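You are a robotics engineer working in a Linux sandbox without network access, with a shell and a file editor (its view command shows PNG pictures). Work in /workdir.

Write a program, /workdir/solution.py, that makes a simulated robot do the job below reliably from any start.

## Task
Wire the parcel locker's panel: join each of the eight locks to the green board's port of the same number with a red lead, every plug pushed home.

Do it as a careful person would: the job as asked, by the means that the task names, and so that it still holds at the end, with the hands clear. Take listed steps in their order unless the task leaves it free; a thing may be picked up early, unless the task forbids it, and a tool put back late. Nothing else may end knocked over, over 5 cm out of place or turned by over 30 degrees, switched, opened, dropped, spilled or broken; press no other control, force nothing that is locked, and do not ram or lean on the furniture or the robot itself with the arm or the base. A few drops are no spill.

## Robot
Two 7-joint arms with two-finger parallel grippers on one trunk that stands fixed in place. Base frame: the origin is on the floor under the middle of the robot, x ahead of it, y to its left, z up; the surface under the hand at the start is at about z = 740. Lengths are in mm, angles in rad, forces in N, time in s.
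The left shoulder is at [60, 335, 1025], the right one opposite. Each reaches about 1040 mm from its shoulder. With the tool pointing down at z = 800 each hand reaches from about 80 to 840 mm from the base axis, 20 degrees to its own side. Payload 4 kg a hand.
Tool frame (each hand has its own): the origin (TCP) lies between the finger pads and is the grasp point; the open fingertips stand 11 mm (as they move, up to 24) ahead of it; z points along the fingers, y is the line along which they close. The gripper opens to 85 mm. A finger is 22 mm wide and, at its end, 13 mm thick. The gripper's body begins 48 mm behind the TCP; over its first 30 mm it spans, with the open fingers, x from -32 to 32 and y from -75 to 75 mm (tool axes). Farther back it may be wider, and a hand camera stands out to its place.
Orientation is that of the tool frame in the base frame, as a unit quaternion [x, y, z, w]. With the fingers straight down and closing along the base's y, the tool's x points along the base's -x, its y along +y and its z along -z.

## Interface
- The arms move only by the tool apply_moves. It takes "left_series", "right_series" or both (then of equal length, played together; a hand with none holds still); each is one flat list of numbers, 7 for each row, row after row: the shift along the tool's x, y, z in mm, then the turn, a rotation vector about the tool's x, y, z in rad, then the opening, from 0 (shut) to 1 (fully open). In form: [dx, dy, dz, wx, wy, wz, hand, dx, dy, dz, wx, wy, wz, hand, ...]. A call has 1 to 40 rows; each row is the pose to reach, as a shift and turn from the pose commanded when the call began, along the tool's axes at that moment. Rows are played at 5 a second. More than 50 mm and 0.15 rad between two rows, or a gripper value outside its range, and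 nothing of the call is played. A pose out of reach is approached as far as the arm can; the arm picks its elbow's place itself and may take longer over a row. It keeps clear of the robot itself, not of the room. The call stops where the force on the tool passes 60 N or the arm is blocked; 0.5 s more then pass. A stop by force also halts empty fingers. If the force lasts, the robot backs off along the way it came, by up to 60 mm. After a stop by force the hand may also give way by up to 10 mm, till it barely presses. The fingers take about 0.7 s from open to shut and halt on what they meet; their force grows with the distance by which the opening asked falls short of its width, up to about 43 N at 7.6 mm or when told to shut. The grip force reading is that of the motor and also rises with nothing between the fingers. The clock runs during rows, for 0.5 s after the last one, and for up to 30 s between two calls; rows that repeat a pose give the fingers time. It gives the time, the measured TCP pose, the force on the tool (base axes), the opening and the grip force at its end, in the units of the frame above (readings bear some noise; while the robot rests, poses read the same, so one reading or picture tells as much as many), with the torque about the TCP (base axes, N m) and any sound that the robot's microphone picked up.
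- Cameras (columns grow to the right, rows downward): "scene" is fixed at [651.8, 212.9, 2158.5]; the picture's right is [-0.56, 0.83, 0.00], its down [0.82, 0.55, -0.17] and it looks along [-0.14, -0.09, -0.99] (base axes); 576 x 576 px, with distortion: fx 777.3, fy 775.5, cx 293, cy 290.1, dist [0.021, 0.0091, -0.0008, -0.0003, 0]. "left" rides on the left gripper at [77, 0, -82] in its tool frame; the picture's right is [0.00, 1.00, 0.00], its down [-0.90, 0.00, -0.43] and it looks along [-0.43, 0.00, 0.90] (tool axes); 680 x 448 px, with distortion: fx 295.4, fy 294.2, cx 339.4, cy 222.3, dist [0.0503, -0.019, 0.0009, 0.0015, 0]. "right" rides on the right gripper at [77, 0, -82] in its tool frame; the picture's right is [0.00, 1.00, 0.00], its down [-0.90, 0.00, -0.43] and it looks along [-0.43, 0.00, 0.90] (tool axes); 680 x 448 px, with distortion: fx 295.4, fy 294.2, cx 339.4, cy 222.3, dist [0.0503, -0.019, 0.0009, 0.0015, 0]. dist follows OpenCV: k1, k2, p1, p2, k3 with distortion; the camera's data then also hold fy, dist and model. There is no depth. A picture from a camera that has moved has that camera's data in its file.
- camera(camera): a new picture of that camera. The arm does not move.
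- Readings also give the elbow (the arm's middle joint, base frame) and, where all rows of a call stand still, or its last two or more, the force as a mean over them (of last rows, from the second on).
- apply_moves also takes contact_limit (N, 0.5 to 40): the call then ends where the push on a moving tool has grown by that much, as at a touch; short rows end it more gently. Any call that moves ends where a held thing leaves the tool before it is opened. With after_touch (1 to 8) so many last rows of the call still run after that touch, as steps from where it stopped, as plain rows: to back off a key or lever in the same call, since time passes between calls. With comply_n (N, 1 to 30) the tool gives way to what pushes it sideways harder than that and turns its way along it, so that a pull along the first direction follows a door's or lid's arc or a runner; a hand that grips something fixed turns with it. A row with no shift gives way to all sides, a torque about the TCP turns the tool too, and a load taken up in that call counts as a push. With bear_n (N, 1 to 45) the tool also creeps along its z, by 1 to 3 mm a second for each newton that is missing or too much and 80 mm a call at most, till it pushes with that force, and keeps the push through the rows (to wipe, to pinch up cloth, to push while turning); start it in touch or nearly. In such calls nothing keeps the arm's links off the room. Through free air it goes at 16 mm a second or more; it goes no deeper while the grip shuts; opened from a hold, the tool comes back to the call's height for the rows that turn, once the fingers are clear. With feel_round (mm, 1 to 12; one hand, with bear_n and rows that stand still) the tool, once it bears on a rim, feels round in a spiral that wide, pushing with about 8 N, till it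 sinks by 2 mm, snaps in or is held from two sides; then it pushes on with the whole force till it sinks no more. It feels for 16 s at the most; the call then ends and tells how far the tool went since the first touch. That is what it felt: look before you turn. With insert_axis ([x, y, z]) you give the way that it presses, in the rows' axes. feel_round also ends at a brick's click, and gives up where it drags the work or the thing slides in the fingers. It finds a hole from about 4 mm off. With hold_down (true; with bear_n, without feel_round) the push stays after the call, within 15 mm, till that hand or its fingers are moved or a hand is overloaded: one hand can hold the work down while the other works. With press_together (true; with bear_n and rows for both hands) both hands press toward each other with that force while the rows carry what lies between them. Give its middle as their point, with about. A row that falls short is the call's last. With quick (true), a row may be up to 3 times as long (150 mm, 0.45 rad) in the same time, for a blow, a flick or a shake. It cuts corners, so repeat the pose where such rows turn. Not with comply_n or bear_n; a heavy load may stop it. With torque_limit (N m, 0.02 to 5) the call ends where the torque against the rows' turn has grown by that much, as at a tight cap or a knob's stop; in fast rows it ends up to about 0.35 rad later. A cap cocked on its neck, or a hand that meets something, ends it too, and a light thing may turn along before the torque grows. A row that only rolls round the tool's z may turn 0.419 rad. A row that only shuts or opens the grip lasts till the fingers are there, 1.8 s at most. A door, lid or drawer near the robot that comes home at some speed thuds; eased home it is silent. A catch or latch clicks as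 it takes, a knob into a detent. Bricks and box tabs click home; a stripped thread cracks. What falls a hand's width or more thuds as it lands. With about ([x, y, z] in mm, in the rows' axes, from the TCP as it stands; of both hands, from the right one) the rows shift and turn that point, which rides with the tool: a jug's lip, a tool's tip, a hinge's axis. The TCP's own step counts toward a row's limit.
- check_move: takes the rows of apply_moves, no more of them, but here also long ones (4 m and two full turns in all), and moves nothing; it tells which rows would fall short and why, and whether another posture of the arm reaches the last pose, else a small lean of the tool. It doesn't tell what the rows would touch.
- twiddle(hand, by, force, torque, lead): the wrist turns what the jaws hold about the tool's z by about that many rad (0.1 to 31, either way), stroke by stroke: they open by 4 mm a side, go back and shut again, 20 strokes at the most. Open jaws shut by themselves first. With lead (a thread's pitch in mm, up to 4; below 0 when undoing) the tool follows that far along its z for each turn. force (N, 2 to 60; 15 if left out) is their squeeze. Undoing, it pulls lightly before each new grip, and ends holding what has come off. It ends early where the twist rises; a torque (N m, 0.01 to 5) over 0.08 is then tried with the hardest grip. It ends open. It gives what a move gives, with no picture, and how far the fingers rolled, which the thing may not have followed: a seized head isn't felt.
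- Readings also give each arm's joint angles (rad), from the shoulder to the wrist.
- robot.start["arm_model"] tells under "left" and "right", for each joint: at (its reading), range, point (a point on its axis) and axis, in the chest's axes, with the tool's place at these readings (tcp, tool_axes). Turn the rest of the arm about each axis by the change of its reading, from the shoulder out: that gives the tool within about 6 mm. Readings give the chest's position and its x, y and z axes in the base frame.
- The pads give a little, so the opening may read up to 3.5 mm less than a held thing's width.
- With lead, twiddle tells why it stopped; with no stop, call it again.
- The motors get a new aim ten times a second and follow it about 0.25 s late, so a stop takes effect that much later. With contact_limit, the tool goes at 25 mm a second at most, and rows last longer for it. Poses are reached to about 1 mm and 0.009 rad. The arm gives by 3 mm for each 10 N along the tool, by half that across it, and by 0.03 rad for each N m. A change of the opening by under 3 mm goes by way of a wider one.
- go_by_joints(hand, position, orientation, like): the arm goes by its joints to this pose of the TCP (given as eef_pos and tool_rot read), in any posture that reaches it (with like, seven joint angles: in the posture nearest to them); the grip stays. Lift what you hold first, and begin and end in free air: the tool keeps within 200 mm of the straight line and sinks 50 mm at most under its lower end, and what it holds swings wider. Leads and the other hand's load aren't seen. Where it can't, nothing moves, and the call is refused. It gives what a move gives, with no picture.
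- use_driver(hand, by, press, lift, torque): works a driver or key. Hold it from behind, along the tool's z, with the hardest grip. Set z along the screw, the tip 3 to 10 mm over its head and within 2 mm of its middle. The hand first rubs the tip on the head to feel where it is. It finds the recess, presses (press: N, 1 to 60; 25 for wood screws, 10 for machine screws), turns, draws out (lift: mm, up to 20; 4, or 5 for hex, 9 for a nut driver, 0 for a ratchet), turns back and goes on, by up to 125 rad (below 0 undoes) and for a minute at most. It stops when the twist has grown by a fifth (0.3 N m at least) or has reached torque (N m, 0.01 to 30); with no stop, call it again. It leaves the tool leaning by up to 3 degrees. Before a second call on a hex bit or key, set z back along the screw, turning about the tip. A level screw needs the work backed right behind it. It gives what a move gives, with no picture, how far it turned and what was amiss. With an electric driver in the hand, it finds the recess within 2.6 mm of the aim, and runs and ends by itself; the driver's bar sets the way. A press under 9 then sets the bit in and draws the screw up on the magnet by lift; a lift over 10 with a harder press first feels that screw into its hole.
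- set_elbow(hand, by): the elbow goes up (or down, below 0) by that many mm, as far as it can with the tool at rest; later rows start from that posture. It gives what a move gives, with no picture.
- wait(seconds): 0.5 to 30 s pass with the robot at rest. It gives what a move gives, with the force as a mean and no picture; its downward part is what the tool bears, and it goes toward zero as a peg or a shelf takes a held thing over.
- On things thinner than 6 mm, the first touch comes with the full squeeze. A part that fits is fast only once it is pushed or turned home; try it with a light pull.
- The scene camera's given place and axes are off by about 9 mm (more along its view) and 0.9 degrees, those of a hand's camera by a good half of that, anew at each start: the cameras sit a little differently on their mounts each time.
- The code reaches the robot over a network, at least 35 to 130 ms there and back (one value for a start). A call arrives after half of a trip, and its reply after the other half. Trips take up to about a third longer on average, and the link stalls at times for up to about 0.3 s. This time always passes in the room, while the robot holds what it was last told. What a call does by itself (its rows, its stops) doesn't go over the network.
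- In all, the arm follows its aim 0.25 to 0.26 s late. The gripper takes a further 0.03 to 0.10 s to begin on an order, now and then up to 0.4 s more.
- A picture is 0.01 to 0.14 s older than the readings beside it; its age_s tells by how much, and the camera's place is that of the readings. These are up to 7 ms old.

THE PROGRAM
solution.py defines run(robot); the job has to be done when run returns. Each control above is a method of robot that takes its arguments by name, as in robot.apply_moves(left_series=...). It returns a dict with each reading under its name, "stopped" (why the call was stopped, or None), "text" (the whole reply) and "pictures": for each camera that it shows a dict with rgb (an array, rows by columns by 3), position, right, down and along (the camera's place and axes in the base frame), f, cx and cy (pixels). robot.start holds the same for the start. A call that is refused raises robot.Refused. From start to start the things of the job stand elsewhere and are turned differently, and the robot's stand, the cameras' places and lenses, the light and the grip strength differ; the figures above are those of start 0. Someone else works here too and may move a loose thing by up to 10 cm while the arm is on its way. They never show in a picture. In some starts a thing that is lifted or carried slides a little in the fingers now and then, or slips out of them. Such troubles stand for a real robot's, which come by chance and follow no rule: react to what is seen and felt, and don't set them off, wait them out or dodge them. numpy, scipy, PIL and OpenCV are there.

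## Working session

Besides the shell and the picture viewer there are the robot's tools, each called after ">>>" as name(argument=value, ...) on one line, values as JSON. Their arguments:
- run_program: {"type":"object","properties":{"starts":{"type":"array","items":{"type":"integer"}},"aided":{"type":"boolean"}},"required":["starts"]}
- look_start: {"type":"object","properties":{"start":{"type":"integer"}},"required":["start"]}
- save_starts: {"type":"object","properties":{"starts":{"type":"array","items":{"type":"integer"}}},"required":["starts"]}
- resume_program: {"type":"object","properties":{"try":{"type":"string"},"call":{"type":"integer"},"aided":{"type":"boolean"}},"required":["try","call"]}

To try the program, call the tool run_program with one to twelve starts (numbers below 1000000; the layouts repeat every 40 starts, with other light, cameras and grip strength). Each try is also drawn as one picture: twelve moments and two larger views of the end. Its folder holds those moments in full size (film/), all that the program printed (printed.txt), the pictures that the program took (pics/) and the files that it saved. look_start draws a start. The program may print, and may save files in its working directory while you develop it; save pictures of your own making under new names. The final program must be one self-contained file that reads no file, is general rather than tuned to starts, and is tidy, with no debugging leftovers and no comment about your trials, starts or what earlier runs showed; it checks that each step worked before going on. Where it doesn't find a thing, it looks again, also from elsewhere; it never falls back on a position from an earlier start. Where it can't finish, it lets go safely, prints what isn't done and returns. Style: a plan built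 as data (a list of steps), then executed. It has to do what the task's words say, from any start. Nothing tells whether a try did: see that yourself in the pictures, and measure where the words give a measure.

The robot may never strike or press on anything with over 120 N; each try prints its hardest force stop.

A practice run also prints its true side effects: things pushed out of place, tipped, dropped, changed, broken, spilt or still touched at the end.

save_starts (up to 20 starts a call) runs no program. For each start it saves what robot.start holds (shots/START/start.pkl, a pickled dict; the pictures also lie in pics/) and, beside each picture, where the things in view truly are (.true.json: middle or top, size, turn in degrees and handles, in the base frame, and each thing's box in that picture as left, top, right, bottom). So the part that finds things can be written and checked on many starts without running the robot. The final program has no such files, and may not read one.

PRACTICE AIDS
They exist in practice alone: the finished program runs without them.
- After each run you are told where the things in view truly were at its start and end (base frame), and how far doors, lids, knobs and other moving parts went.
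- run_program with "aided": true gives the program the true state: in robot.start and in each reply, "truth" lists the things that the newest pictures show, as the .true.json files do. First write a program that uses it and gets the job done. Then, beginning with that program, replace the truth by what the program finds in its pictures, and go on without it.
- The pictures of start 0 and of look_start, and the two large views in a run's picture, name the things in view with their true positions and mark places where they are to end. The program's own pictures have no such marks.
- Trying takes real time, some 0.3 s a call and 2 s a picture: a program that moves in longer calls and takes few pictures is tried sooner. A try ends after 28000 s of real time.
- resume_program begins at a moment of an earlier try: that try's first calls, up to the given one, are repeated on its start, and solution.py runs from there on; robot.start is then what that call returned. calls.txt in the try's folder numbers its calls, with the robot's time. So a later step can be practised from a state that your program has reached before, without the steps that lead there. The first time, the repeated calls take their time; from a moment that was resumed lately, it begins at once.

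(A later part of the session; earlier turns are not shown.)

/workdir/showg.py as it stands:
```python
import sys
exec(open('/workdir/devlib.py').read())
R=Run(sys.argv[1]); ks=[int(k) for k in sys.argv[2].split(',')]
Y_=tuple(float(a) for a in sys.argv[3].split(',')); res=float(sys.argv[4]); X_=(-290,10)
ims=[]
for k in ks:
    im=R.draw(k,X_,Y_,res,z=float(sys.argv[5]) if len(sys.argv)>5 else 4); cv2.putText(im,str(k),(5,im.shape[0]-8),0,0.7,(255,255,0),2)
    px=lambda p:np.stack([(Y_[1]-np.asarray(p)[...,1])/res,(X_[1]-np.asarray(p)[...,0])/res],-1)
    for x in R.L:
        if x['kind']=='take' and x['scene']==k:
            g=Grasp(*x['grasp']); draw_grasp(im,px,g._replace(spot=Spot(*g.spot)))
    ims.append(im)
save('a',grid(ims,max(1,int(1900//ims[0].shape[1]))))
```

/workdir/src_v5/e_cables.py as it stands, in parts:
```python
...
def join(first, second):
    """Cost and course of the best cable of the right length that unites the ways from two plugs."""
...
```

>>> run_program(starts=[80,82,83,84,86,87,90,102,104,108,98,94])

```text
start 80: the program ran to its end; ended at 1014 s after 613 calls; force stops 0; side effects: none; picture: runs/015_start80/film.png
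truly, at the start (base frame, mm): lock lead middle [304.0, 359.0, 743.0]; barrel plug middle [418.0, 386.0, 746.0], turned -88.0 degrees; barrel plug middle [420.0, 339.0, 746.0], turned -88.0 degrees; lock lead middle [416.0, 275.0, 743.0]; barrel plug middle [518.0, 335.0, 746.0], turned -71.0 degrees; barrel plug middle [533.0, 290.0, 746.0], turned -71.0 degrees; lock lead middle [329.0, 166.0, 744.0]; barrel plug middle [441.0, 204.0, 746.0], turned -82.0 degrees; barrel plug middle [445.0, 156.0, 747.0], turned -85.0 degrees; lock lead middle [386.0, 121.0, 743.0]; barrel plug middle [502.0, 105.0, 746.0], turned -109.0 degrees; barrel plug middle [487.0, 61.0, 746.0], turned -109.0 degrees; lock lead middle [390.0, 31.0, 743.0]; barrel plug middle [501.0, -6.0, 746.0], turned -120.0 degrees; barrel plug middle [478.0, -46.0, 746.0], turned -120.0 degrees; lock lead middle [343.0, -133.0, 744.0]
truly, at the end (base frame, mm): lock lead middle [464.0, 224.0, 759.0]; barrel plug middle [567.0, 329.0, 776.0], turned -90.0 degrees; barrel plug middle [567.0, 115.0, 776.0], turned -90.0 degrees; lock lead middle [470.0, 270.0, 759.0]; barrel plug middle [567.0, 391.0, 776.0], turned -90.0 degrees; barrel plug middle [567.0, 149.0, 776.0], turned -90.0 degrees; lock lead middle [461.0, 173.0, 760.0]; barrel plug middle [567.0, 267.0, 776.0], turned -90.0 degrees; barrel plug middle [567.0, 81.0, 776.0], turned -90.0 degrees; lock lead middle [458.0, 127.0, 757.0]; barrel plug middle [567.0, 205.0, 776.0], turned -90.0 degrees; barrel plug middle [567.0, 47.0, 776.0], turned -90.0 degrees; lock lead middle [457.0, -71.0, 759.0]; barrel plug middle [565.0, 12.0, 776.0], turned -88.0 degrees; barrel plug middle [567.0, -145.0, 776.0], turned -90.0 degrees; lock lead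 middle [467.0, -124.0, 760.0]
All eight locks are wired.

start 82: the program ran to its end; ended at 779 s after 463 calls; force stops 0; side effects: none; picture: runs/015_start82/film.png
truly, at the start (base frame, mm): lock lead middle [431.0, 371.0, 743.0]; barrel plug middle [544.0, 394.0, 746.0], turned -99.0 degrees; barrel plug middle [546.0, 322.0, 746.0], turned -106.0 degrees; lock lead middle [541.0, 375.0, 744.0]; barrel plug middle [651.0, 329.0, 746.0], turned -126.0 degrees; barrel plug middle [621.0, 293.0, 746.0], turned -119.0 degrees; lock lead middle [533.0, 228.0, 743.0]; barrel plug middle [649.0, 205.0, 746.0], turned -113.0 degrees; barrel plug middle [630.0, 162.0, 746.0], turned -113.0 degrees; lock lead middle [501.0, 12.0, 745.0]; barrel plug middle [584.0, 98.0, 747.0], turned -51.0 degrees; barrel plug middle [607.0, 57.0, 747.0], turned -55.0 degrees; lock lead middle [500.0, 40.0, 744.0]; barrel plug middle [615.0, 1.0, 746.0], turned -118.0 degrees; barrel plug middle [579.0, -45.0, 747.0], turned -131.0 degrees; lock lead middle [546.0, -123.0, 743.0]
truly, at the end (base frame, mm): lock lead middle [614.0, 221.0, 760.0]; barrel plug middle [717.0, 329.0, 775.0], turned -90.0 degrees; barrel plug middle [717.0, 115.0, 775.0], turned -90.0 degrees; lock lead middle [620.0, 269.0, 759.0]; barrel plug middle [717.0, 391.0, 775.0], turned -90.0 degrees; barrel plug middle [717.0, 149.0, 776.0], turned -90.0 degrees; lock lead middle [611.0, 175.0, 756.0]; barrel plug middle [717.0, 267.0, 775.0], turned -90.0 degrees; barrel plug middle [717.0, 81.0, 775.0], turned -90.0 degrees; lock lead middle [608.0, 127.0, 757.0]; barrel plug middle [717.0, 205.0, 776.0], turned -90.0 degrees; barrel plug middle [717.0, 47.0, 776.0],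 turned -90.0 degrees; lock lead middle [609.0, -58.0, 756.0]; barrel plug middle [717.0, 13.0, 775.0], turned -91.0 degrees; barrel plug middle [717.0, -145.0, 775.0], turned -90.0 degrees; lock lead middle [611.0, -113.0, 758.0]
All eight locks are wired.

start 83: the program ran to its end; ended at 791 s after 466 calls; force stops 0; side effects: none; picture: runs/015_start83/film.png
truly, at the start (base frame, mm): lock lead middle [447.0, 383.0, 743.0]; barrel plug middle [564.0, 396.0, 746.0], turned -96.0 degrees; barrel plug middle [560.0, 349.0, 746.0], turned -95.0 degrees; lock lead middle [399.0, 204.0, 743.0]; barrel plug middle [497.0, 270.0, 746.0], turned -67.0 degrees; barrel plug middle [515.0, 227.0, 746.0], turned -67.0 degrees; lock lead middle [489.0, 203.0, 748.0]; barrel plug middle [603.0, 182.0, 746.0], turned -112.0 degrees; barrel plug middle [586.0, 138.0, 746.0], turned -112.0 degrees; lock lead middle [433.0, 57.0, 744.0]; barrel plug middle [552.0, 90.0, 746.0], turned -83.0 degrees; barrel plug middle [544.0, 41.0, 746.0], turned -85.0 degrees; lock lead middle [483.0, 25.0, 743.0]; barrel plug middle [599.0, 2.0, 746.0], turned -114.0 degrees; barrel plug middle [579.0, -41.0, 746.0], turned -110.0 degrees; lock lead middle [455.0, -162.0, 744.0]
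truly, at the end (base frame, mm): lock lead middle [570.0, 269.0, 761.0]; barrel plug middle [667.0, 391.0, 776.0], turned -89.0 degrees; barrel plug middle [667.0, 149.0, 776.0], turned -90.0 degrees; lock lead middle [567.0, 232.0, 759.0]; barrel plug middle [667.0, 329.0, 776.0], turned -90.0 degrees; barrel plug middle [667.0, 115.0, 776.0], turned -90.0 degrees; lock lead middle [560.0, 142.0, 758.0]; barrel plug middle [667.0, 205.0, 776.0], turned -90.0 degrees; barrel plug middle [667.0, 47.0, 776.0], turned -91.0 degrees; lock lead middle [561.0, 168.0, 762.0]; barrel plug middle [667.0, 267.0, 776.0], turned -89.0 degrees; barrel plug middle [667.0, 81.0, 776.0], turned -90.0 degrees; lock lead middle [558.0, -67.0, 759.0]; barrel plug middle [667.0, 13.0, 776.0], turned -90.0 degrees; barrel plug middle [667.0, -145.0, 776.0], turned -90.0 degrees; lock lead middle [574.0, -126.0, 760.0]
All eight locks are wired.

start 84: the program ran to its end; ended at 769 s after 484 calls; force stops 0; side effects: none; picture: runs/015_start84/film.png
truly, at the start (base frame, mm): lock lead middle [388.0, 383.0, 745.0]; barrel plug middle [486.0, 450.0, 746.0], turned -65.0 degrees; barrel plug middle [499.0, 410.0, 747.0], turned -63.0 degrees; lock lead middle [469.0, 409.0, 743.0]; barrel plug middle [585.0, 424.0, 746.0], turned -95.0 degrees; barrel plug middle [582.0, 377.0, 746.0], turned -94.0 degrees; lock lead middle [420.0, 281.0, 743.0]; barrel plug middle [530.0, 239.0, 746.0], turned -123.0 degrees; barrel plug middle [504.0, 199.0, 746.0], turned -123.0 degrees; lock lead middle [425.0, 142.0, 743.0]; barrel plug middle [542.0, 158.0, 746.0], turned -94.0 degrees; barrel plug middle [539.0, 111.0, 746.0], turned -94.0 degrees; lock lead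 middle [457.0, 46.0, 743.0]; barrel plug middle [574.0, 61.0, 746.0], turned -94.0 degrees; barrel plug middle [570.0, 15.0, 746.0], turned -94.0 degrees; lock lead middle [381.0, -31.0, 743.0]
truly, at the end (base frame, mm): lock lead middle [520.0, 320.0, 760.0]; barrel plug middle [617.0, 441.0, 776.0], turned -90.0 degrees; barrel plug middle [617.0, 199.0, 776.0], turned -90.0 degrees; lock lead middle [515.0, 271.0, 759.0]; barrel plug middle [616.0, 380.0, 775.0], turned -92.0 degrees; barrel plug middle [617.0, 165.0, 776.0], turned -90.0 degrees; lock lead middle [512.0, 229.0, 759.0]; barrel plug middle [616.0, 318.0, 776.0], turned -91.0 degrees; barrel plug middle [617.0, 131.0, 776.0], turned -90.0 degrees; lock lead middle [508.0, 176.0, 758.0]; barrel plug middle [617.0, 255.0, 776.0], turned -90.0 degrees; barrel plug middle [617.0, 97.0, 776.0], turned -90.0 degrees; lock lead middle [508.0, -15.0, 758.0]; barrel plug middle [617.0, 63.0, 776.0], turned -90.0 degrees; barrel plug middle [617.0, -95.0, 776.0], turned -90.0 degrees; lock lead middle [511.0, -65.0, 758.0]
All eight locks are wired.

start 86: the program ran to its end; ended at 1282 s after 740 calls; force stops 0; side effects: none; picture: runs/015_start86/film.png
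truly, at the start (base frame, mm): lock lead middle [456.0, 306.0, 743.0]; barrel plug middle [553.0, 373.0, 746.0], turned -67.0 degrees; barrel plug middle [572.0, 329.0, 746.0], turned -67.0 degrees; lock lead middle [556.0, 286.0, 744.0]; barrel plug middle [674.0, 290.0, 746.0], turned -99.0 degrees; barrel plug middle [666.0, 243.0, 746.0], turned -100.0 degrees; lock lead middle [453.0, 137.0, 743.0]; barrel plug middle [562.0, 182.0, 746.0], turned -79.0 degrees; barrel plug middle [571.0, 136.0, 746.0], turned -79.0 degrees; lock lead middle [574.0, 81.0, 743.0]; barrel plug middle [685.0, 119.0, 746.0], turned -83.0 degrees; barrel plug middle [691.0, 73.0, 746.0], turned -83.0 degrees; lock lead middle [512.0, -82.0, 744.0]; barrel plug middle [606.0, -12.0, 746.0], turned -65.0 degrees; barrel plug middle [626.0, -55.0, 746.0], turned -64.0 degrees; lock lead middle [473.0, -118.0, 744.0]
truly, at the end (base frame, mm): lock lead middle [624.0, 261.0, 758.0]; barrel plug middle [717.0, 391.0, 776.0], turned -89.0 degrees; barrel plug middle [717.0, 149.0, 776.0], turned -91.0 degrees; lock lead middle [621.0, 163.0, 752.0]; barrel plug middle [716.0, 266.0, 776.0], turned -89.0 degrees; barrel plug middle [708.0, 57.0, 746.0], turned -88.0 degrees; lock lead middle [634.0, 152.0, 763.0]; barrel plug middle [652.0, 256.0, 752.0], turned -9.0 degrees; barrel plug middle [716.0, 116.0, 775.0], turned -92.0 degrees; lock lead middle [609.0, 123.0, 758.0]; barrel plug middle [716.0, 205.0, 775.0], turned -91.0 degrees; barrel plug middle [717.0, 47.0, 775.0], turned -91.0 degrees; lock lead middle [608.0, -64.0, 758.0]; barrel plug middle [717.0, 13.0, 776.0], turned -90.0 degrees; barrel plug middle [717.0, -145.0, 776.0], turned -90.0 degrees; lock lead middle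 [614.0, -124.0, 758.0]
Not wired: locks [2, 3].

start 87: the program ran to its end; ended at 875 s after 528 calls; force stops 0; side effects: none; picture: runs/015_start87/film.png
truly, at the start (base frame, mm): lock lead middle [473.0, 315.0, 743.0]; barrel plug middle [587.0, 343.0, 746.0], turned -88.0 degrees; barrel plug middle [589.0, 296.0, 746.0], turned -88.0 degrees; lock lead middle [467.0, 214.0, 743.0]; barrel plug middle [578.0, 253.0, 746.0], turned -82.0 degrees; barrel plug middle [584.0, 207.0, 746.0], turned -82.0 degrees; lock lead middle [462.0, 112.0, 744.0]; barrel plug middle [572.0, 161.0, 746.0], turned -72.0 degrees; barrel plug middle [576.0, 115.0, 746.0], turned -86.0 degrees; lock lead middle [477.0, 85.0, 747.0]; barrel plug middle [590.0, 51.0, 746.0], turned 76.0 degrees; barrel plug middle [552.0, 7.0, 747.0], turned 37.0 degrees; lock lead middle [389.0, -60.0, 743.0]; barrel plug middle [502.0, -29.0, 746.0], turned -87.0 degrees; barrel plug middle [505.0, -76.0, 746.0], turned -87.0 degrees; lock lead middle [461.0, -165.0, 743.0]
truly, at the end (base frame, mm): lock lead middle [520.0, 217.0, 762.0]; barrel plug middle [616.0, 341.0, 776.0], turned -90.0 degrees; barrel plug middle [617.0, 99.0, 776.0], turned -90.0 degrees; lock lead middle [521.0, 159.0, 759.0]; barrel plug middle [617.0, 279.0, 776.0], turned -90.0 degrees; barrel plug middle [616.0, 65.0, 775.0], turned -89.0 degrees; lock lead middle [513.0, 128.0, 756.0]; barrel plug middle [616.0, 218.0, 775.0], turned -92.0 degrees; barrel plug middle [617.0, 32.0, 776.0], turned -91.0 degrees; lock lead middle [519.0, 64.0, 764.0]; barrel plug middle [616.0, -3.0, 776.0], turned 91.0 degrees; barrel plug middle [616.0, 154.0, 776.0], turned 93.0 degrees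; lock lead middle [508.0, -117.0, 760.0]; barrel plug middle [617.0, -37.0, 776.0], turned -90.0 degrees; barrel plug middle [617.0, -195.0, 776.0], turned -90.0 degrees; lock lead middle [511.0, -163.0, 758.0]
All eight locks are wired.

start 90: the program ran to its end; ended at 734 s after 444 calls; force stops 0; side effects: none; picture: runs/015_start90/film.png
truly, at the start (base frame, mm): lock lead middle [464.0, 294.0, 745.0]; barrel plug middle [581.0, 276.0, 746.0], turned -116.0 degrees; barrel plug middle [561.0, 233.0, 746.0], turned -116.0 degrees; lock lead middle [510.0, 185.0, 743.0]; barrel plug middle [624.0, 155.0, 746.0], turned -116.0 degrees; barrel plug middle [603.0, 113.0, 746.0], turned -116.0 degrees; lock lead middle [448.0, 22.0, 743.0]; barrel plug middle [559.0, 62.0, 746.0], turned -82.0 degrees; barrel plug middle [566.0, 16.0, 746.0], turned -82.0 degrees; lock lead middle [501.0, -42.0, 743.0]; barrel plug middle [619.0, -43.0, 746.0], turned -102.0 degrees; barrel plug middle [609.0, -89.0, 746.0], turned -102.0 degrees; lock lead middle [463.0, -183.0, 743.0]; barrel plug middle [577.0, -154.0, 746.0], turned -87.0 degrees; barrel plug middle [579.0, -201.0, 746.0], turned -87.0 degrees; lock lead middle [517.0, -283.0, 743.0]
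truly, at the end (base frame, mm): lock lead middle [569.0, 117.0, 763.0]; barrel plug middle [667.0, 241.0, 776.0], turned -90.0 degrees; barrel plug middle [667.0, -1.0, 776.0], turned -90.0 degrees; lock lead middle [565.0, 73.0, 760.0]; barrel plug middle [666.0, 179.0, 776.0], turned -90.0 degrees; barrel plug middle [667.0, -35.0, 776.0], turned -90.0 degrees; lock lead middle [561.0, 21.0, 758.0]; barrel plug middle [667.0, 117.0, 776.0], turned -90.0 degrees; barrel plug middle [667.0, -69.0, 776.0], turned -90.0 degrees; lock lead middle [558.0, -23.0, 758.0]; barrel plug middle [667.0, 55.0, 776.0], turned -90.0 degrees; barrel plug middle [667.0, -103.0, 776.0], turned -90.0 degrees; lock lead middle [558.0, -212.0, 758.0]; barrel plug middle [667.0, -137.0, 776.0], turned -90.0 degrees; barrel plug middle [667.0, -295.0, 776.0], turned -90.0 degrees; lock lead middle [563.0, -274.0, 759.0]
All eight locks are wired.

start 102: the program ran to its end; ended at 757 s after 465 calls; force stops 0; side effects: none; picture: runs/015_start102/film.png
truly, at the start (base frame, mm): lock lead middle [558.0, 229.0, 743.0]; barrel plug middle [664.0, 280.0, 746.0], turned -76.0 degrees; barrel plug middle [676.0, 235.0, 746.0], turned -76.0 degrees; lock lead middle [449.0, 39.0, 743.0]; barrel plug middle [562.0, 69.0, 746.0], turned -87.0 degrees; barrel plug middle [565.0, 22.0, 746.0], turned -87.0 degrees; lock lead middle [564.0, 40.0, 744.0]; barrel plug middle [686.0, 42.0, 746.0], turned -124.0 degrees; barrel plug middle [660.0, 3.0, 746.0], turned -124.0 degrees; lock lead middle [550.0, -90.0, 743.0]; barrel plug middle [660.0, -47.0, 746.0], turned -81.0 degrees; barrel plug middle [668.0, -94.0, 746.0], turned -80.0 degrees; lock lead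 middle [501.0, -210.0, 744.0]; barrel plug middle [601.0, -151.0, 746.0], turned -75.0 degrees; barrel plug middle [621.0, -202.0, 747.0], turned -75.0 degrees; lock lead middle [515.0, -235.0, 744.0]
truly, at the end (base frame, mm): lock lead middle [620.0, 117.0, 760.0]; barrel plug middle [717.0, 241.0, 776.0], turned -89.0 degrees; barrel plug middle [717.0, -1.0, 776.0], turned -90.0 degrees; lock lead middle [621.0, 85.0, 758.0]; barrel plug middle [717.0, 179.0, 776.0], turned -90.0 degrees; barrel plug middle [717.0, -35.0, 776.0], turned 91.0 degrees; lock lead middle [616.0, 5.0, 761.0]; barrel plug middle [717.0, 117.0, 776.0], turned -90.0 degrees; barrel plug middle [717.0, -69.0, 776.0], turned -90.0 degrees; lock lead middle [608.0, -23.0, 760.0]; barrel plug middle [717.0, 55.0, 776.0], turned -90.0 degrees; barrel plug middle [717.0, -103.0, 776.0], turned -91.0 degrees; lock lead middle [608.0, -215.0, 758.0]; barrel plug middle [717.0, -137.0, 776.0], turned -90.0 degrees; barrel plug middle [717.0, -295.0, 776.0], turned -90.0 degrees; lock lead middle [611.0, -263.0, 759.0]
All eight locks are wired.

start 104: the program ran to its end; ended at 1063 s after 636 calls; force stops 0; side effects: none; picture: runs/015_start104/film.png
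truly, at the start (base frame, mm): lock lead middle [394.0, 340.0, 743.0]; barrel plug middle [509.0, 315.0, 746.0], turned -114.0 degrees; barrel plug middle [490.0, 272.0, 746.0], turned -114.0 degrees; lock lead middle [523.0, 233.0, 743.0]; barrel plug middle [634.0, 277.0, 746.0], turned -83.0 degrees; barrel plug middle [639.0, 231.0, 746.0], turned -83.0 degrees; lock lead middle [449.0, 65.0, 744.0]; barrel plug middle [542.0, 146.0, 747.0], turned -56.0 degrees; barrel plug middle [554.0, 102.0, 749.0], turned -56.0 degrees; lock lead middle [516.0, 82.0, 744.0]; barrel plug middle [631.0, 54.0, 746.0], turned -117.0 degrees; barrel plug middle [609.0, 13.0, 746.0], turned -115.0 degrees; lock lead middle [446.0, -49.0, 743.0]; barrel plug middle [563.0, -58.0, 746.0], turned -106.0 degrees; barrel plug middle [550.0, -103.0, 746.0], turned -106.0 degrees; lock lead middle [427.0, -207.0, 743.0]
truly, at the end (base frame, mm): lock lead middle [563.0, 169.0, 774.0]; barrel plug middle [667.0, 278.0, 776.0], turned -88.0 degrees; barrel plug middle [666.0, 66.0, 776.0], turned -93.0 degrees; lock lead middle [593.0, 191.0, 773.0]; barrel plug middle [665.0, 340.0, 776.0], turned -86.0 degrees; barrel plug middle [666.0, 99.0, 775.0], turned -90.0 degrees; lock lead middle [575.0, 116.0, 765.0]; barrel plug middle [666.0, 216.0, 775.0], turned -88.0 degrees; barrel plug middle [667.0, 32.0, 776.0], turned -97.0 degrees; lock lead middle [568.0, 83.0, 759.0]; barrel plug middle [666.0, 154.0, 776.0], turned -87.0 degrees; barrel plug middle [667.0, -3.0, 776.0], turned -91.0 degrees; lock lead middle [558.0, -117.0, 758.0]; barrel plug middle [667.0, -37.0, 776.0], turned -90.0 degrees; barrel plug middle [667.0, -195.0, 776.0], turned -90.0 degrees; lock lead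 middle [561.0, -164.0, 757.0]
All eight locks are wired.

start 108: the program ran to its end; ended at 883 s after 505 calls; force stops 0; side effects: none; picture: runs/015_start108/film.png
truly, at the start (base frame, mm): lock lead middle [369.0, 301.0, 742.0]; barrel plug middle [484.0, 328.0, 746.0], turned -88.0 degrees; barrel plug middle [485.0, 282.0, 746.0], turned -88.0 degrees; lock lead middle [412.0, 220.0, 743.0]; barrel plug middle [530.0, 216.0, 746.0], turned -103.0 degrees; barrel plug middle [519.0, 171.0, 746.0], turned -103.0 degrees; lock lead middle [505.0, 88.0, 743.0]; barrel plug middle [604.0, 131.0, 746.0], turned -61.0 degrees; barrel plug middle [627.0, 90.0, 746.0], turned -61.0 degrees; lock lead middle [447.0, 32.0, 744.0]; barrel plug middle [564.0, 62.0, 746.0], turned -85.0 degrees; barrel plug middle [559.0, 15.0, 746.0], turned -86.0 degrees; lock lead middle [417.0, -27.0, 744.0]; barrel plug middle [533.0, -30.0, 746.0], turned -102.0 degrees; barrel plug middle [526.0, -76.0, 746.0], turned -104.0 degrees; lock lead middle [426.0, -101.0, 743.0]
truly, at the end (base frame, mm): lock lead middle [570.0, 220.0, 762.0]; barrel plug middle [667.0, 341.0, 776.0], turned -90.0 degrees; barrel plug middle [667.0, 99.0, 776.0], turned -90.0 degrees; lock lead middle [565.0, 144.0, 759.0]; barrel plug middle [667.0, 217.0, 776.0], turned -90.0 degrees; barrel plug middle [667.0, 31.0, 776.0], turned -90.0 degrees; lock lead middle [567.0, 172.0, 758.0]; barrel plug middle [667.0, 279.0, 776.0], turned -89.0 degrees; barrel plug middle [667.0, 65.0, 776.0], turned -91.0 degrees; lock lead middle [559.0, 82.0, 758.0]; barrel plug middle [667.0, 155.0, 776.0], turned -90.0 degrees; barrel plug middle [667.0, -3.0, 776.0], turned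 -90.0 degrees; lock lead middle [558.0, -117.0, 760.0]; barrel plug middle [667.0, -37.0, 776.0], turned -90.0 degrees; barrel plug middle [667.0, -195.0, 776.0], turned -90.0 degrees; lock lead middle [561.0, -166.0, 758.0]
All eight locks are wired.

start 98: the program ran to its end; ended at 946 s after 573 calls; force stops 0; side effects: none; picture: runs/015_start98/film.png
truly, at the start (base frame, mm): lock lead middle [312.0, 381.0, 743.0]; barrel plug middle [427.0, 357.0, 746.0], turned -114.0 degrees; barrel plug middle [408.0, 314.0, 746.0], turned -114.0 degrees; lock lead middle [385.0, 185.0, 743.0]; barrel plug middle [478.0, 258.0, 746.0], turned -66.0 degrees; barrel plug middle [499.0, 215.0, 746.0], turned -63.0 degrees; lock lead middle [362.0, 164.0, 746.0]; barrel plug middle [485.0, 151.0, 747.0], turned -103.0 degrees; barrel plug middle [459.0, 109.0, 746.0], turned -102.0 degrees; lock lead middle [357.0, 0.0, 744.0]; barrel plug middle [462.0, 51.0, 746.0], turned -72.0 degrees; barrel plug middle [466.0, 30.0, 747.0], turned -66.0 degrees; lock lead middle [379.0, -38.0, 744.0]; barrel plug middle [500.0, -50.0, 746.0], turned -103.0 degrees; barrel plug middle [480.0, -87.0, 746.0], turned -103.0 degrees; lock lead middle [424.0, -149.0, 743.0]
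truly, at the end (base frame, mm): lock lead middle [460.0, 123.0, 761.0]; barrel plug middle [567.0, 217.0, 776.0], turned -90.0 degrees; barrel plug middle [567.0, 31.0, 776.0], turned -90.0 degrees; lock lead middle [472.0, 221.0, 756.0]; barrel plug middle [567.0, 341.0, 776.0], turned -90.0 degrees; barrel plug middle [567.0, 99.0, 776.0], turned -90.0 degrees; lock lead middle [487.0, 165.0, 761.0]; barrel plug middle [567.0, 66.0, 776.0], turned -91.0 degrees; barrel plug middle [566.0, 279.0, 776.0], turned 92.0 degrees; lock lead middle [466.0, 83.0, 757.0]; barrel plug middle [566.0, 156.0, 775.0], turned -91.0 degrees; barrel plug middle [567.0, -3.0, 776.0], turned -90.0 degrees; lock lead middle [460.0, -104.0, 757.0]; barrel plug middle [567.0, -37.0, 776.0], turned -90.0 degrees; barrel plug middle [566.0, -195.0, 775.0], turned -91.0 degrees; lock lead middle [463.0, -173.0, 758.0]
All eight locks are wired.

start 94: the program ran to its end; ended at 1102 s after 691 calls; force stops 0; side effects: none; picture: runs/015_start94/film.png
truly, at the start (base frame, mm): lock lead middle [341.0, 384.0, 743.0]; barrel plug middle [458.0, 381.0, 746.0], turned -103.0 degrees; barrel plug middle [447.0, 336.0, 746.0], turned -103.0 degrees; lock lead middle [469.0, 297.0, 743.0]; barrel plug middle [574.0, 353.0, 746.0], turned -78.0 degrees; barrel plug middle [583.0, 307.0, 746.0], turned -78.0 degrees; lock lead middle [461.0, 156.0, 743.0]; barrel plug middle [575.0, 188.0, 746.0], turned -86.0 degrees; barrel plug middle [578.0, 141.0, 746.0], turned -86.0 degrees; lock lead middle [468.0, 74.0, 745.0]; barrel plug middle [584.0, 82.0, 746.0], turned -87.0 degrees; barrel plug middle [578.0, 40.0, 746.0], turned -107.0 degrees; lock lead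 middle [400.0, 98.0, 745.0]; barrel plug middle [506.0, 72.0, 749.0], turned -120.0 degrees; barrel plug middle [509.0, 48.0, 747.0], turned -100.0 degrees; lock lead middle [460.0, 35.0, 745.0]
truly, at the end (base frame, mm): lock lead middle [520.0, 270.0, 760.0]; barrel plug middle [616.0, 391.0, 776.0], turned -90.0 degrees; barrel plug middle [616.0, 149.0, 775.0], turned -90.0 degrees; lock lead middle [515.0, 219.0, 760.0]; barrel plug middle [617.0, 329.0, 776.0], turned -90.0 degrees; barrel plug middle [617.0, 115.0, 776.0], turned -90.0 degrees; lock lead middle [511.0, 176.0, 756.0]; barrel plug middle [616.0, 267.0, 775.0], turned -90.0 degrees; barrel plug middle [617.0, 81.0, 776.0], turned -90.0 degrees; lock lead middle [512.0, 107.0, 759.0]; barrel plug middle [617.0, 205.0, 776.0], turned -89.0 degrees; barrel plug middle [617.0, 47.0, 776.0], turned -89.0 degrees; lock lead middle [513.0, -44.0, 763.0]; barrel plug middle [617.0, 14.0, 776.0], turned -91.0 degrees; barrel plug middle [617.0, -145.0, 776.0], turned -90.0 degrees; lock lead middle [512.0, -107.0, 758.0]
All eight locks are wired.
```

```bash
cd /workdir && python3 odd.py '015_start*'; grep -A1 '^SCENE' runs/015_start80/dev.txt | grep 'plan dt' | sed 's/np.float64//g' | cut -c1-120 | tail -14
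```

```text
== 015_start80 25 scenes  END real 1897 All eight locks are wired.
  S9 cable(-220,-236,2|74) r0.0 r
  S10 cable(-155,-176,2|64) r9.3 r !the fingers did not get just what they went 
  S11 (-122,-106,7|64) r12.4 r !the plug is held too high to be put in
  S12 FD{l,5} cable(-182,-155,13|-63) r0.0 r
  S14 cable(-165,-78,7|-63) r0.0 r
  S16 cable(-203,154,2|8) r0.4 l
  S21 cable(-185,154,4|72) r0.0 l
== 015_start82 18 scenes  END real 1500 All eight locks are wired.
  S11 cable(-163,0,3|-45) r0.0 l
== 015_start83 18 scenes  END real 1479 All eight locks are wired.
  S10 cable(-146,68,4|-51) r1.6 l
== 015_start84 19 scenes  END real 1462 All eight locks are wired.
  S15 (-45,275,8|22) r1.1 l !the fingers did not get just what they went 
  S16 cable(-160,273,7|-17) r0.0 l
== 015_start86 32 scenes  END real 2493 Not wired: locks [2, 3].
  S8 (-23,260,6|-1) r0.7 l !the plug is held too high to be put in
  S9 P3-15:60/18 (-40,250,10|7) r7.1 l>L3
  S10 P3-L3:60/60 (-84,236,6|23) r0.8 l !the plug is held too high to be put in
  S11 L1-15:60/39 P3-L3:60/39 cable(-150,231,11|40) r12.0 l !the fingers did not get just what they went 
  S13 10-11:12/4 L6-14:12/4 L1-15:60/44 P3-L3:52/44 (-105,272,9|34) r15.1 l>P1 !the plug did not snap home
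  S14 FD{l,2} 9-10:12/4 L6-13:13/4 L1-14:60/35 cable(-78,154,29|-3) r9.0 l
  S15 (-94,-108,7|11) r12.2 r>P6
  S16 L1-15:60/37 P3-14:26/4 P2-L3:31/4 (-87,142,10|-41) r2.3 l !another cable lies over the plug
  S20 (-62,-118,7|20) r6.2 r !the fingers did not get just what they went 
  S22 cable(-157,192,4|-71) r0.0 l !the fingers did not get just what they went 
  S23 cable(-171,208,4|-53) r0.0 l
  S24 L1-14:60/39 cable(-174,181,11|66) r16.3 l
   ...
== 015_start87 21 scenes  END real 1636 All eight locks are wired.
  S10 cable(-72,57,6|-41) r0.1 l
  S11 (-22,126,6|18) r1.3 l !a finger landed on something
  S12 (-54,18,6|-51) r6.2 l !another cable lies over the plug
  S14 (-58,44,6|-53) r7.1 l>L4
  S15 cable(-55,154,12|-11) r2.2 l
== 015_start90 17 scenes  END real 1374 All eight locks are wired.
== 015_start94 29 scenes  END real 2072 All eight locks are wired.
  S14 cable(-78,-78,5|-19) r1.4 r
  S16 P2-L2:49/57 cable(-77,-25,33|48) r2.9 r
  S17 cable(-169,-60,5|-27) r0.0 r
  S18 cable(-184,-51,2|-44) r0.0 r
  S20 P4-L4:47/28 P3-L3:47/60 (-14,361,36|0) r0.0 l PRESSlock1
  S21 (-14,361,36|0) r0.0 l PRESSlock1
  S22 P3-L3:49/60 P2-L2:50/59 (-14,237,36|0) r0.0 l PRESSlock3
  S23 (-14,299,36|0) r0.0 l PRESSlock2
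  S24 (-14,237,36|0) r0.0 l PRESSlock3
  S25 P5-L5:60/44 (-14,119,36|0) r0.0 l !the fingers did not get just what they went 
  S26 (-14,119,36|0) r0.0 l PRESSport1
  S27 (-14,119,36|0) r0.0 l PRESSport1
== 015_start98 24 scenes  END real 1831 All eight locks are wired.
  S11 cable(-179,-6,4|-62) r0.0 r
  S15 L2-15:60/23 cable(-150,231,6|-41) r12.0 l !the fingers did not get just what they went 
  S17 L2-15:60/2 P3-14:16/2 (-89,184,7|-36) r15.1 l !a finger landed on something
  S18 L2-15:60/16 cable(-151,185,9|51) r12.6 l !the fingers did not get just what they went 
  S19 L2-15:60/30 cable(-160,174,7|50) r12.0 l
  S21 cable(-178,193,1|61) r0.0 l
== 015_start102 18 scenes  END real 1442 All eight locks are wired.
  S15 cable(-115,111,3|-96) r0.0 l
== 015_start104 26 scenes  END real 2050 All eight locks are wired.
  S4 (-44,68,7|-42) r0.0 l !the plug is held too high to be put in
  S13 cable(-71,129,2|-57) r3.7 l
  S16 cable(-108,173,39|37) r0.1 l
  S17 L3-15:60/8 (-69,163,12|-37) r17.4 l !the fingers did not get just what they went 
  S19 cable(-125,168,21|61) r0.0 l
  S20 cable(-120,156,26|60) r0.0 l
  S21 L3-15:60/6 (-83,178,9|-34) r17.0 l !the fingers did not get just what they went 
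  S22 L3-15:60/3 P4-L4:19/3 cable(-155,221,16|-37) r13.0 l
  S23 cable(-156,131,30|49) r0.0 l
== 015_start108 20 scenes  END real 1647 All eight locks are wired.
  S9 cable(-142,80,4|1) r0.0 l
  S16 cable(-174,25,1|52) r0.0 l
  S17 cable(-180,9,5|52) r0.0 l
  plan dt 0.7 out {'l7': (-0.5)}
  plan dt 0.9 out {'l7': (-0.5), 'p5': (0.5)}
  plan dt 0.7 out {'l7': (-0.5), 'p5': (0.5)}
  plan dt 0.8 out {'l7': (-0.5), 'p5': (0.5)}
  plan dt 0.6 out {'l7': (-0.5), 'p5': (1.0)}
  plan dt 0.7 out {'l7': (-0.5), 'p5': (0.0)}
  plan dt 0.7 out {'l7': (-0.5), 'p5': (0.5)}
  plan dt 0.3 out {'l7': (-0.5), 'p5': (1.0)}
  plan dt 0.1 out {'l7': (-0.5), 'p5': (0.5)}
  plan dt 0.0 out {'p7': (-0.5), 'l7': (-0.5), 'p5': (0.5)}
  plan dt 0.2 out {'l7': (-0.5), 'p5': (0.5)}
  plan dt 0.0 out {'l7': (-0.5), 'p5': (0.5)}
  plan dt 0.0 out {'l7': (-0.5), 'p5': (0.0)}
  plan dt 0.0 out {'l7': (-0.5), 'p5': (0.0)}
```

```bash
cd /workdir && python3 - <<'EOF'
import re
for blk in open('runs/015_start86/dev.txt',errors='ignore').read().split('\nSCENE ')[1:]:
    h=blk.split('\n')[0]; k=h.split()[0]
    left=[re.sub(r',\d+\|','|',x) for x in h.split(' ; ') if re.search(r'[LP][1-4]|\(-?\d+,\d+',x)]
    left[0]=left[0].split('  ')[-1] if left else ''
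    t=re.search(r'TAKE c\d+ (\d+) (CABLE)? ?\[(.*?)\].*risk (\S+)',blk); i=re.search(r'INSERT \((.*?)\)',blk); tr=re.search(r'TROUBLE c\d+ (.*)',blk)
    print(k,' ; '.join(left)[:170],'=>',t and (t.group(1),t.group(2) or '',t.group(4)),i.group(1) if i else '',tr.group(1)[:30] if tr else '',re.findall(r'heard: \w+',blk))
EOF
python3 showg.py 015_start86 0,7,8,9,10,11,12,13,14 40,420 0.7
```

```text
0 11(-46,89|7)-14(-40,42|7) 16/60 ; 4(-177,342|23)-6(-159,299|24) 12/60 ; 3(-66,214|-10)-5(-57,260|-9) 14/60 ; 0(-168,152|11)-2(-160,106|11) 12/60 => ('7', '', '0.0') 'lock', 7  ['heard: snap']
1 11(-46,89|7)-15(-40,42|7) 17/60 ; 4(-57,260|-9)-6(-65,213|-10) 15/60 ; 3(-159,299|24)-9(-177,342|23) 12/60 ; 1(-168,152|11)-2(-160,106|11) 11/60 => ('12', '', '0.0') 'port', 7  ['heard: snap']
2 12(-46,89|7)-14(-40,42|7) 17/60 ; 7(-57,260|-10)-8(-66,213|-10) 14/60 ; 5(-159,299|24)-11(-177,342|23) 12/60 ; 3(-168,152|11)-4(-160,106|11) 12/60 => ('11', '', '0.0') 'lock', 1  ['heard: snap']
3 12(-46,89|7)-14(-40,42|7) 15/60 ; 7(-66,212|-10)-9(-56,258|-8) 15/60 ; 3(-168,152|11)-5(-160,106|11) 10/60 ; L1-6(-153,289|7) 13/60 => ('3', '', '0.0') 'lock', 2  ['heard: snap']
4 12(-46,89|7)-14(-40,42|7) 16/60 ; 5(-66,212|-10)-8(-56,258|-8) 15/19 ; L2-6(-141,97|-63) 12/19 ; L1-7(-153,289|5) 15/60 => ('12', '', '0.0') 'lock', 4  ['heard: snap']
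5 8(-66,212|-10)-9(-56,258|-8) 14/23 ; L4-13(-38,43|-16) 19/60 ; L2-5(-140,99|-69) 14/23 ; L1-7(-153,289|5) 13/60 => ('13', '', '0.0') 'port', 4  ['heard: snap']
6 8(-66,212|-10)-10(-56,258|-8) 16/22 ; L2-7(-139,100|-68) 12/22 ; L1-9(-152,289|5) 12/60 ; P4-L4 17/60 => ('7', '', '0.0') 'port', 2  ['heard: snap']
7 8(-65,212|-10)-12(-56,258|-8) 17/60 ; L1-10(-152,289|6) 14/60 ; P4-L4 16/60 ; P2-L2 18/60 => ('8', '', '0.0') 'port', 3  ['heard: snap']
8 L1-13(-128,264|47) 14/60 ; P4-L4 16/60 ; P3-9(-23,260|-1) 17/20 ; P2-L2 18/20 => ('9', '', '0.7')  the plug is held too high to b []
9 L1-13(-114,252|32) 16/49 ; P4-L4 14/23 ; P3-15(-40,250|7) 60/18 ; P2-L2 16/18 => ('15', '', '7.1') 'lock', 3  ['heard: snap']
10 L1-10(-84,236|23) 15/60 ; P4-L4 15/60 ; P3-L3 60/60 ; P2-L2 18/60 => ('10', '', '0.8')  the plug is held too high to b []
11 L1-15(-103,271|30) 60/39 ; P4-L4 17/45 ; P3-L3 60/39 ; P2-L2 17/45 => ('15', 'CABLE', '12.0')  the fingers did not get just w []
12 L1-15(-105,272|34) 60/43 ; P4-L4 14/36 ; P3-L3 60/43 ; P2-L2 18/36 => ('9', '', '4.5') 'lock', 6  ['heard: snap']
13 L1-15(-105,272|34) 60/44 ; P4-L4 15/33 ; P3-L3 52/44 ; P2-L2 19/33 => ('15', '', '15.1') 'port', 1 the plug did not snap home ['heard: pop']
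14 L1-14(-58,161|-13) 60/35 ; P4-L4 15/52 ; P3-L3 40/39 ; P2-15(-24,255|110) 28/35 => ('15', 'CABLE', '9.0')   []
15 L1-15(-87,142|-40) 26/60 ; P4-L4 18/60 ; P3-L3 38/5 ; P2-14(-59,266|76) 23/5 => ('13', '', '12.2') 'port', 6  ['heard: snap']
16 L1-15(-87,142|-41) 60/37 ; P4-L4 20/53 ; P3-14(-59,267|75) 26/4 ; P2-L3 31/4 => ('15', '', '2.3')  another cable lies over the pl []
17 L1-14(-76,139|-46) 27/60 ; P4-L4 19/55 ; P3-15(-49,263|61) 23/10 ; P2-L3 29/10 => ('11', '', '0.0') 'port', 8  ['heard: snap']
18 L1-14(-76,138|-46) 26/60 ; P4-L4 21/53 ; P3-15(-49,264|60) 25/13 ; P2-L3 29/13 => ('11', '', '0.0') 'lock', 8  ['heard: snap']
19 L1-14(-76,139|-46) 60/46 ; P4-L4 17/56 ; P3-15(-49,263|60) 25/15 ; P2-L3 27/15 => ('13', '', '0.0') 'port', 5  ['heard: snap']
20 L1-14(-76,139|-45) 26/60 ; P4-L4 18/57 ; P3-15(-49,264|60) 24/13 ; P2-L3 28/13 => ('13', '', '6.2')  the fingers did not get just w []
21 L1-14(-76,139|-46) 60/45 ; P4-L4 17/56 ; P3-15(-49,264|60) 24/14 ; P2-L3 28/14 => ('13', '', '1.8') 'lock', 5  ['heard: snap']
22 L1-14(-76,139|-46) 27/60 ; P4-L4 16/60 ; P3-15(-49,264|60) 23/13 ; P2-L3 30/13 => ('14', 'CABLE', '0.0')  the fingers did not get just w []
23 L1-15(-79,143|-40) 26/60 ; P4-L4 16/60 ; P3-14(-49,267|58) 21/13 ; P2-L3 30/13 => ('15', 'CABLE', '0.0')   []
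24 L1-14(-104,177|-54) 60/39 ; P4-L4 24/44 ; P3-15(-31,271|45) 25/6 ; P2-L3 33/6 => ('14', 'CABLE', '16.3')   []
25 L1-14(-89,154|-49) 23/60 ; P4-L4 17/60 ; P3-15(-46,273|56) 26/41 ; P2-L3 60/41 => ('14', '', '5.1') 'port', 1  ['heard: snap']
26 P4-L4 17/60 ; P3-15(-74,225|102) 36/35 ; P2-L3 60/35 ; P1-L1 24/60 => None   []
27 P4-L4 20/60 ; P3-15(-72,225|94) 30/37 ; P2-L3 60/37 ; P1-L1 22/60 => ('2', '', '0.0')   ['heard: pop']
28 14(-22,27|1)-15(-76,223|108) 45/33 ; P4-L4 19/53 ; P2-L3 60/33 ; P1-L1 24/53 => None   []
29 14(-23,27|1)-15(-77,224|101) 27/43 ; P4-L4 20/60 ; P2-L3 60/43 ; P1-L1 19/60 => None   []
30 14(-24,27|1)-15(-77,223|103) 30/43 ; P4-L4 21/60 ; P2-L3 60/43 ; P1-L1 22/60 => None   []
31 14(-24,27|2)-15(-77,224|103) 34/40 ; P4-L4 22/60 ; P2-L3 60/40 ; P1-L1 24/60 => None   []
```

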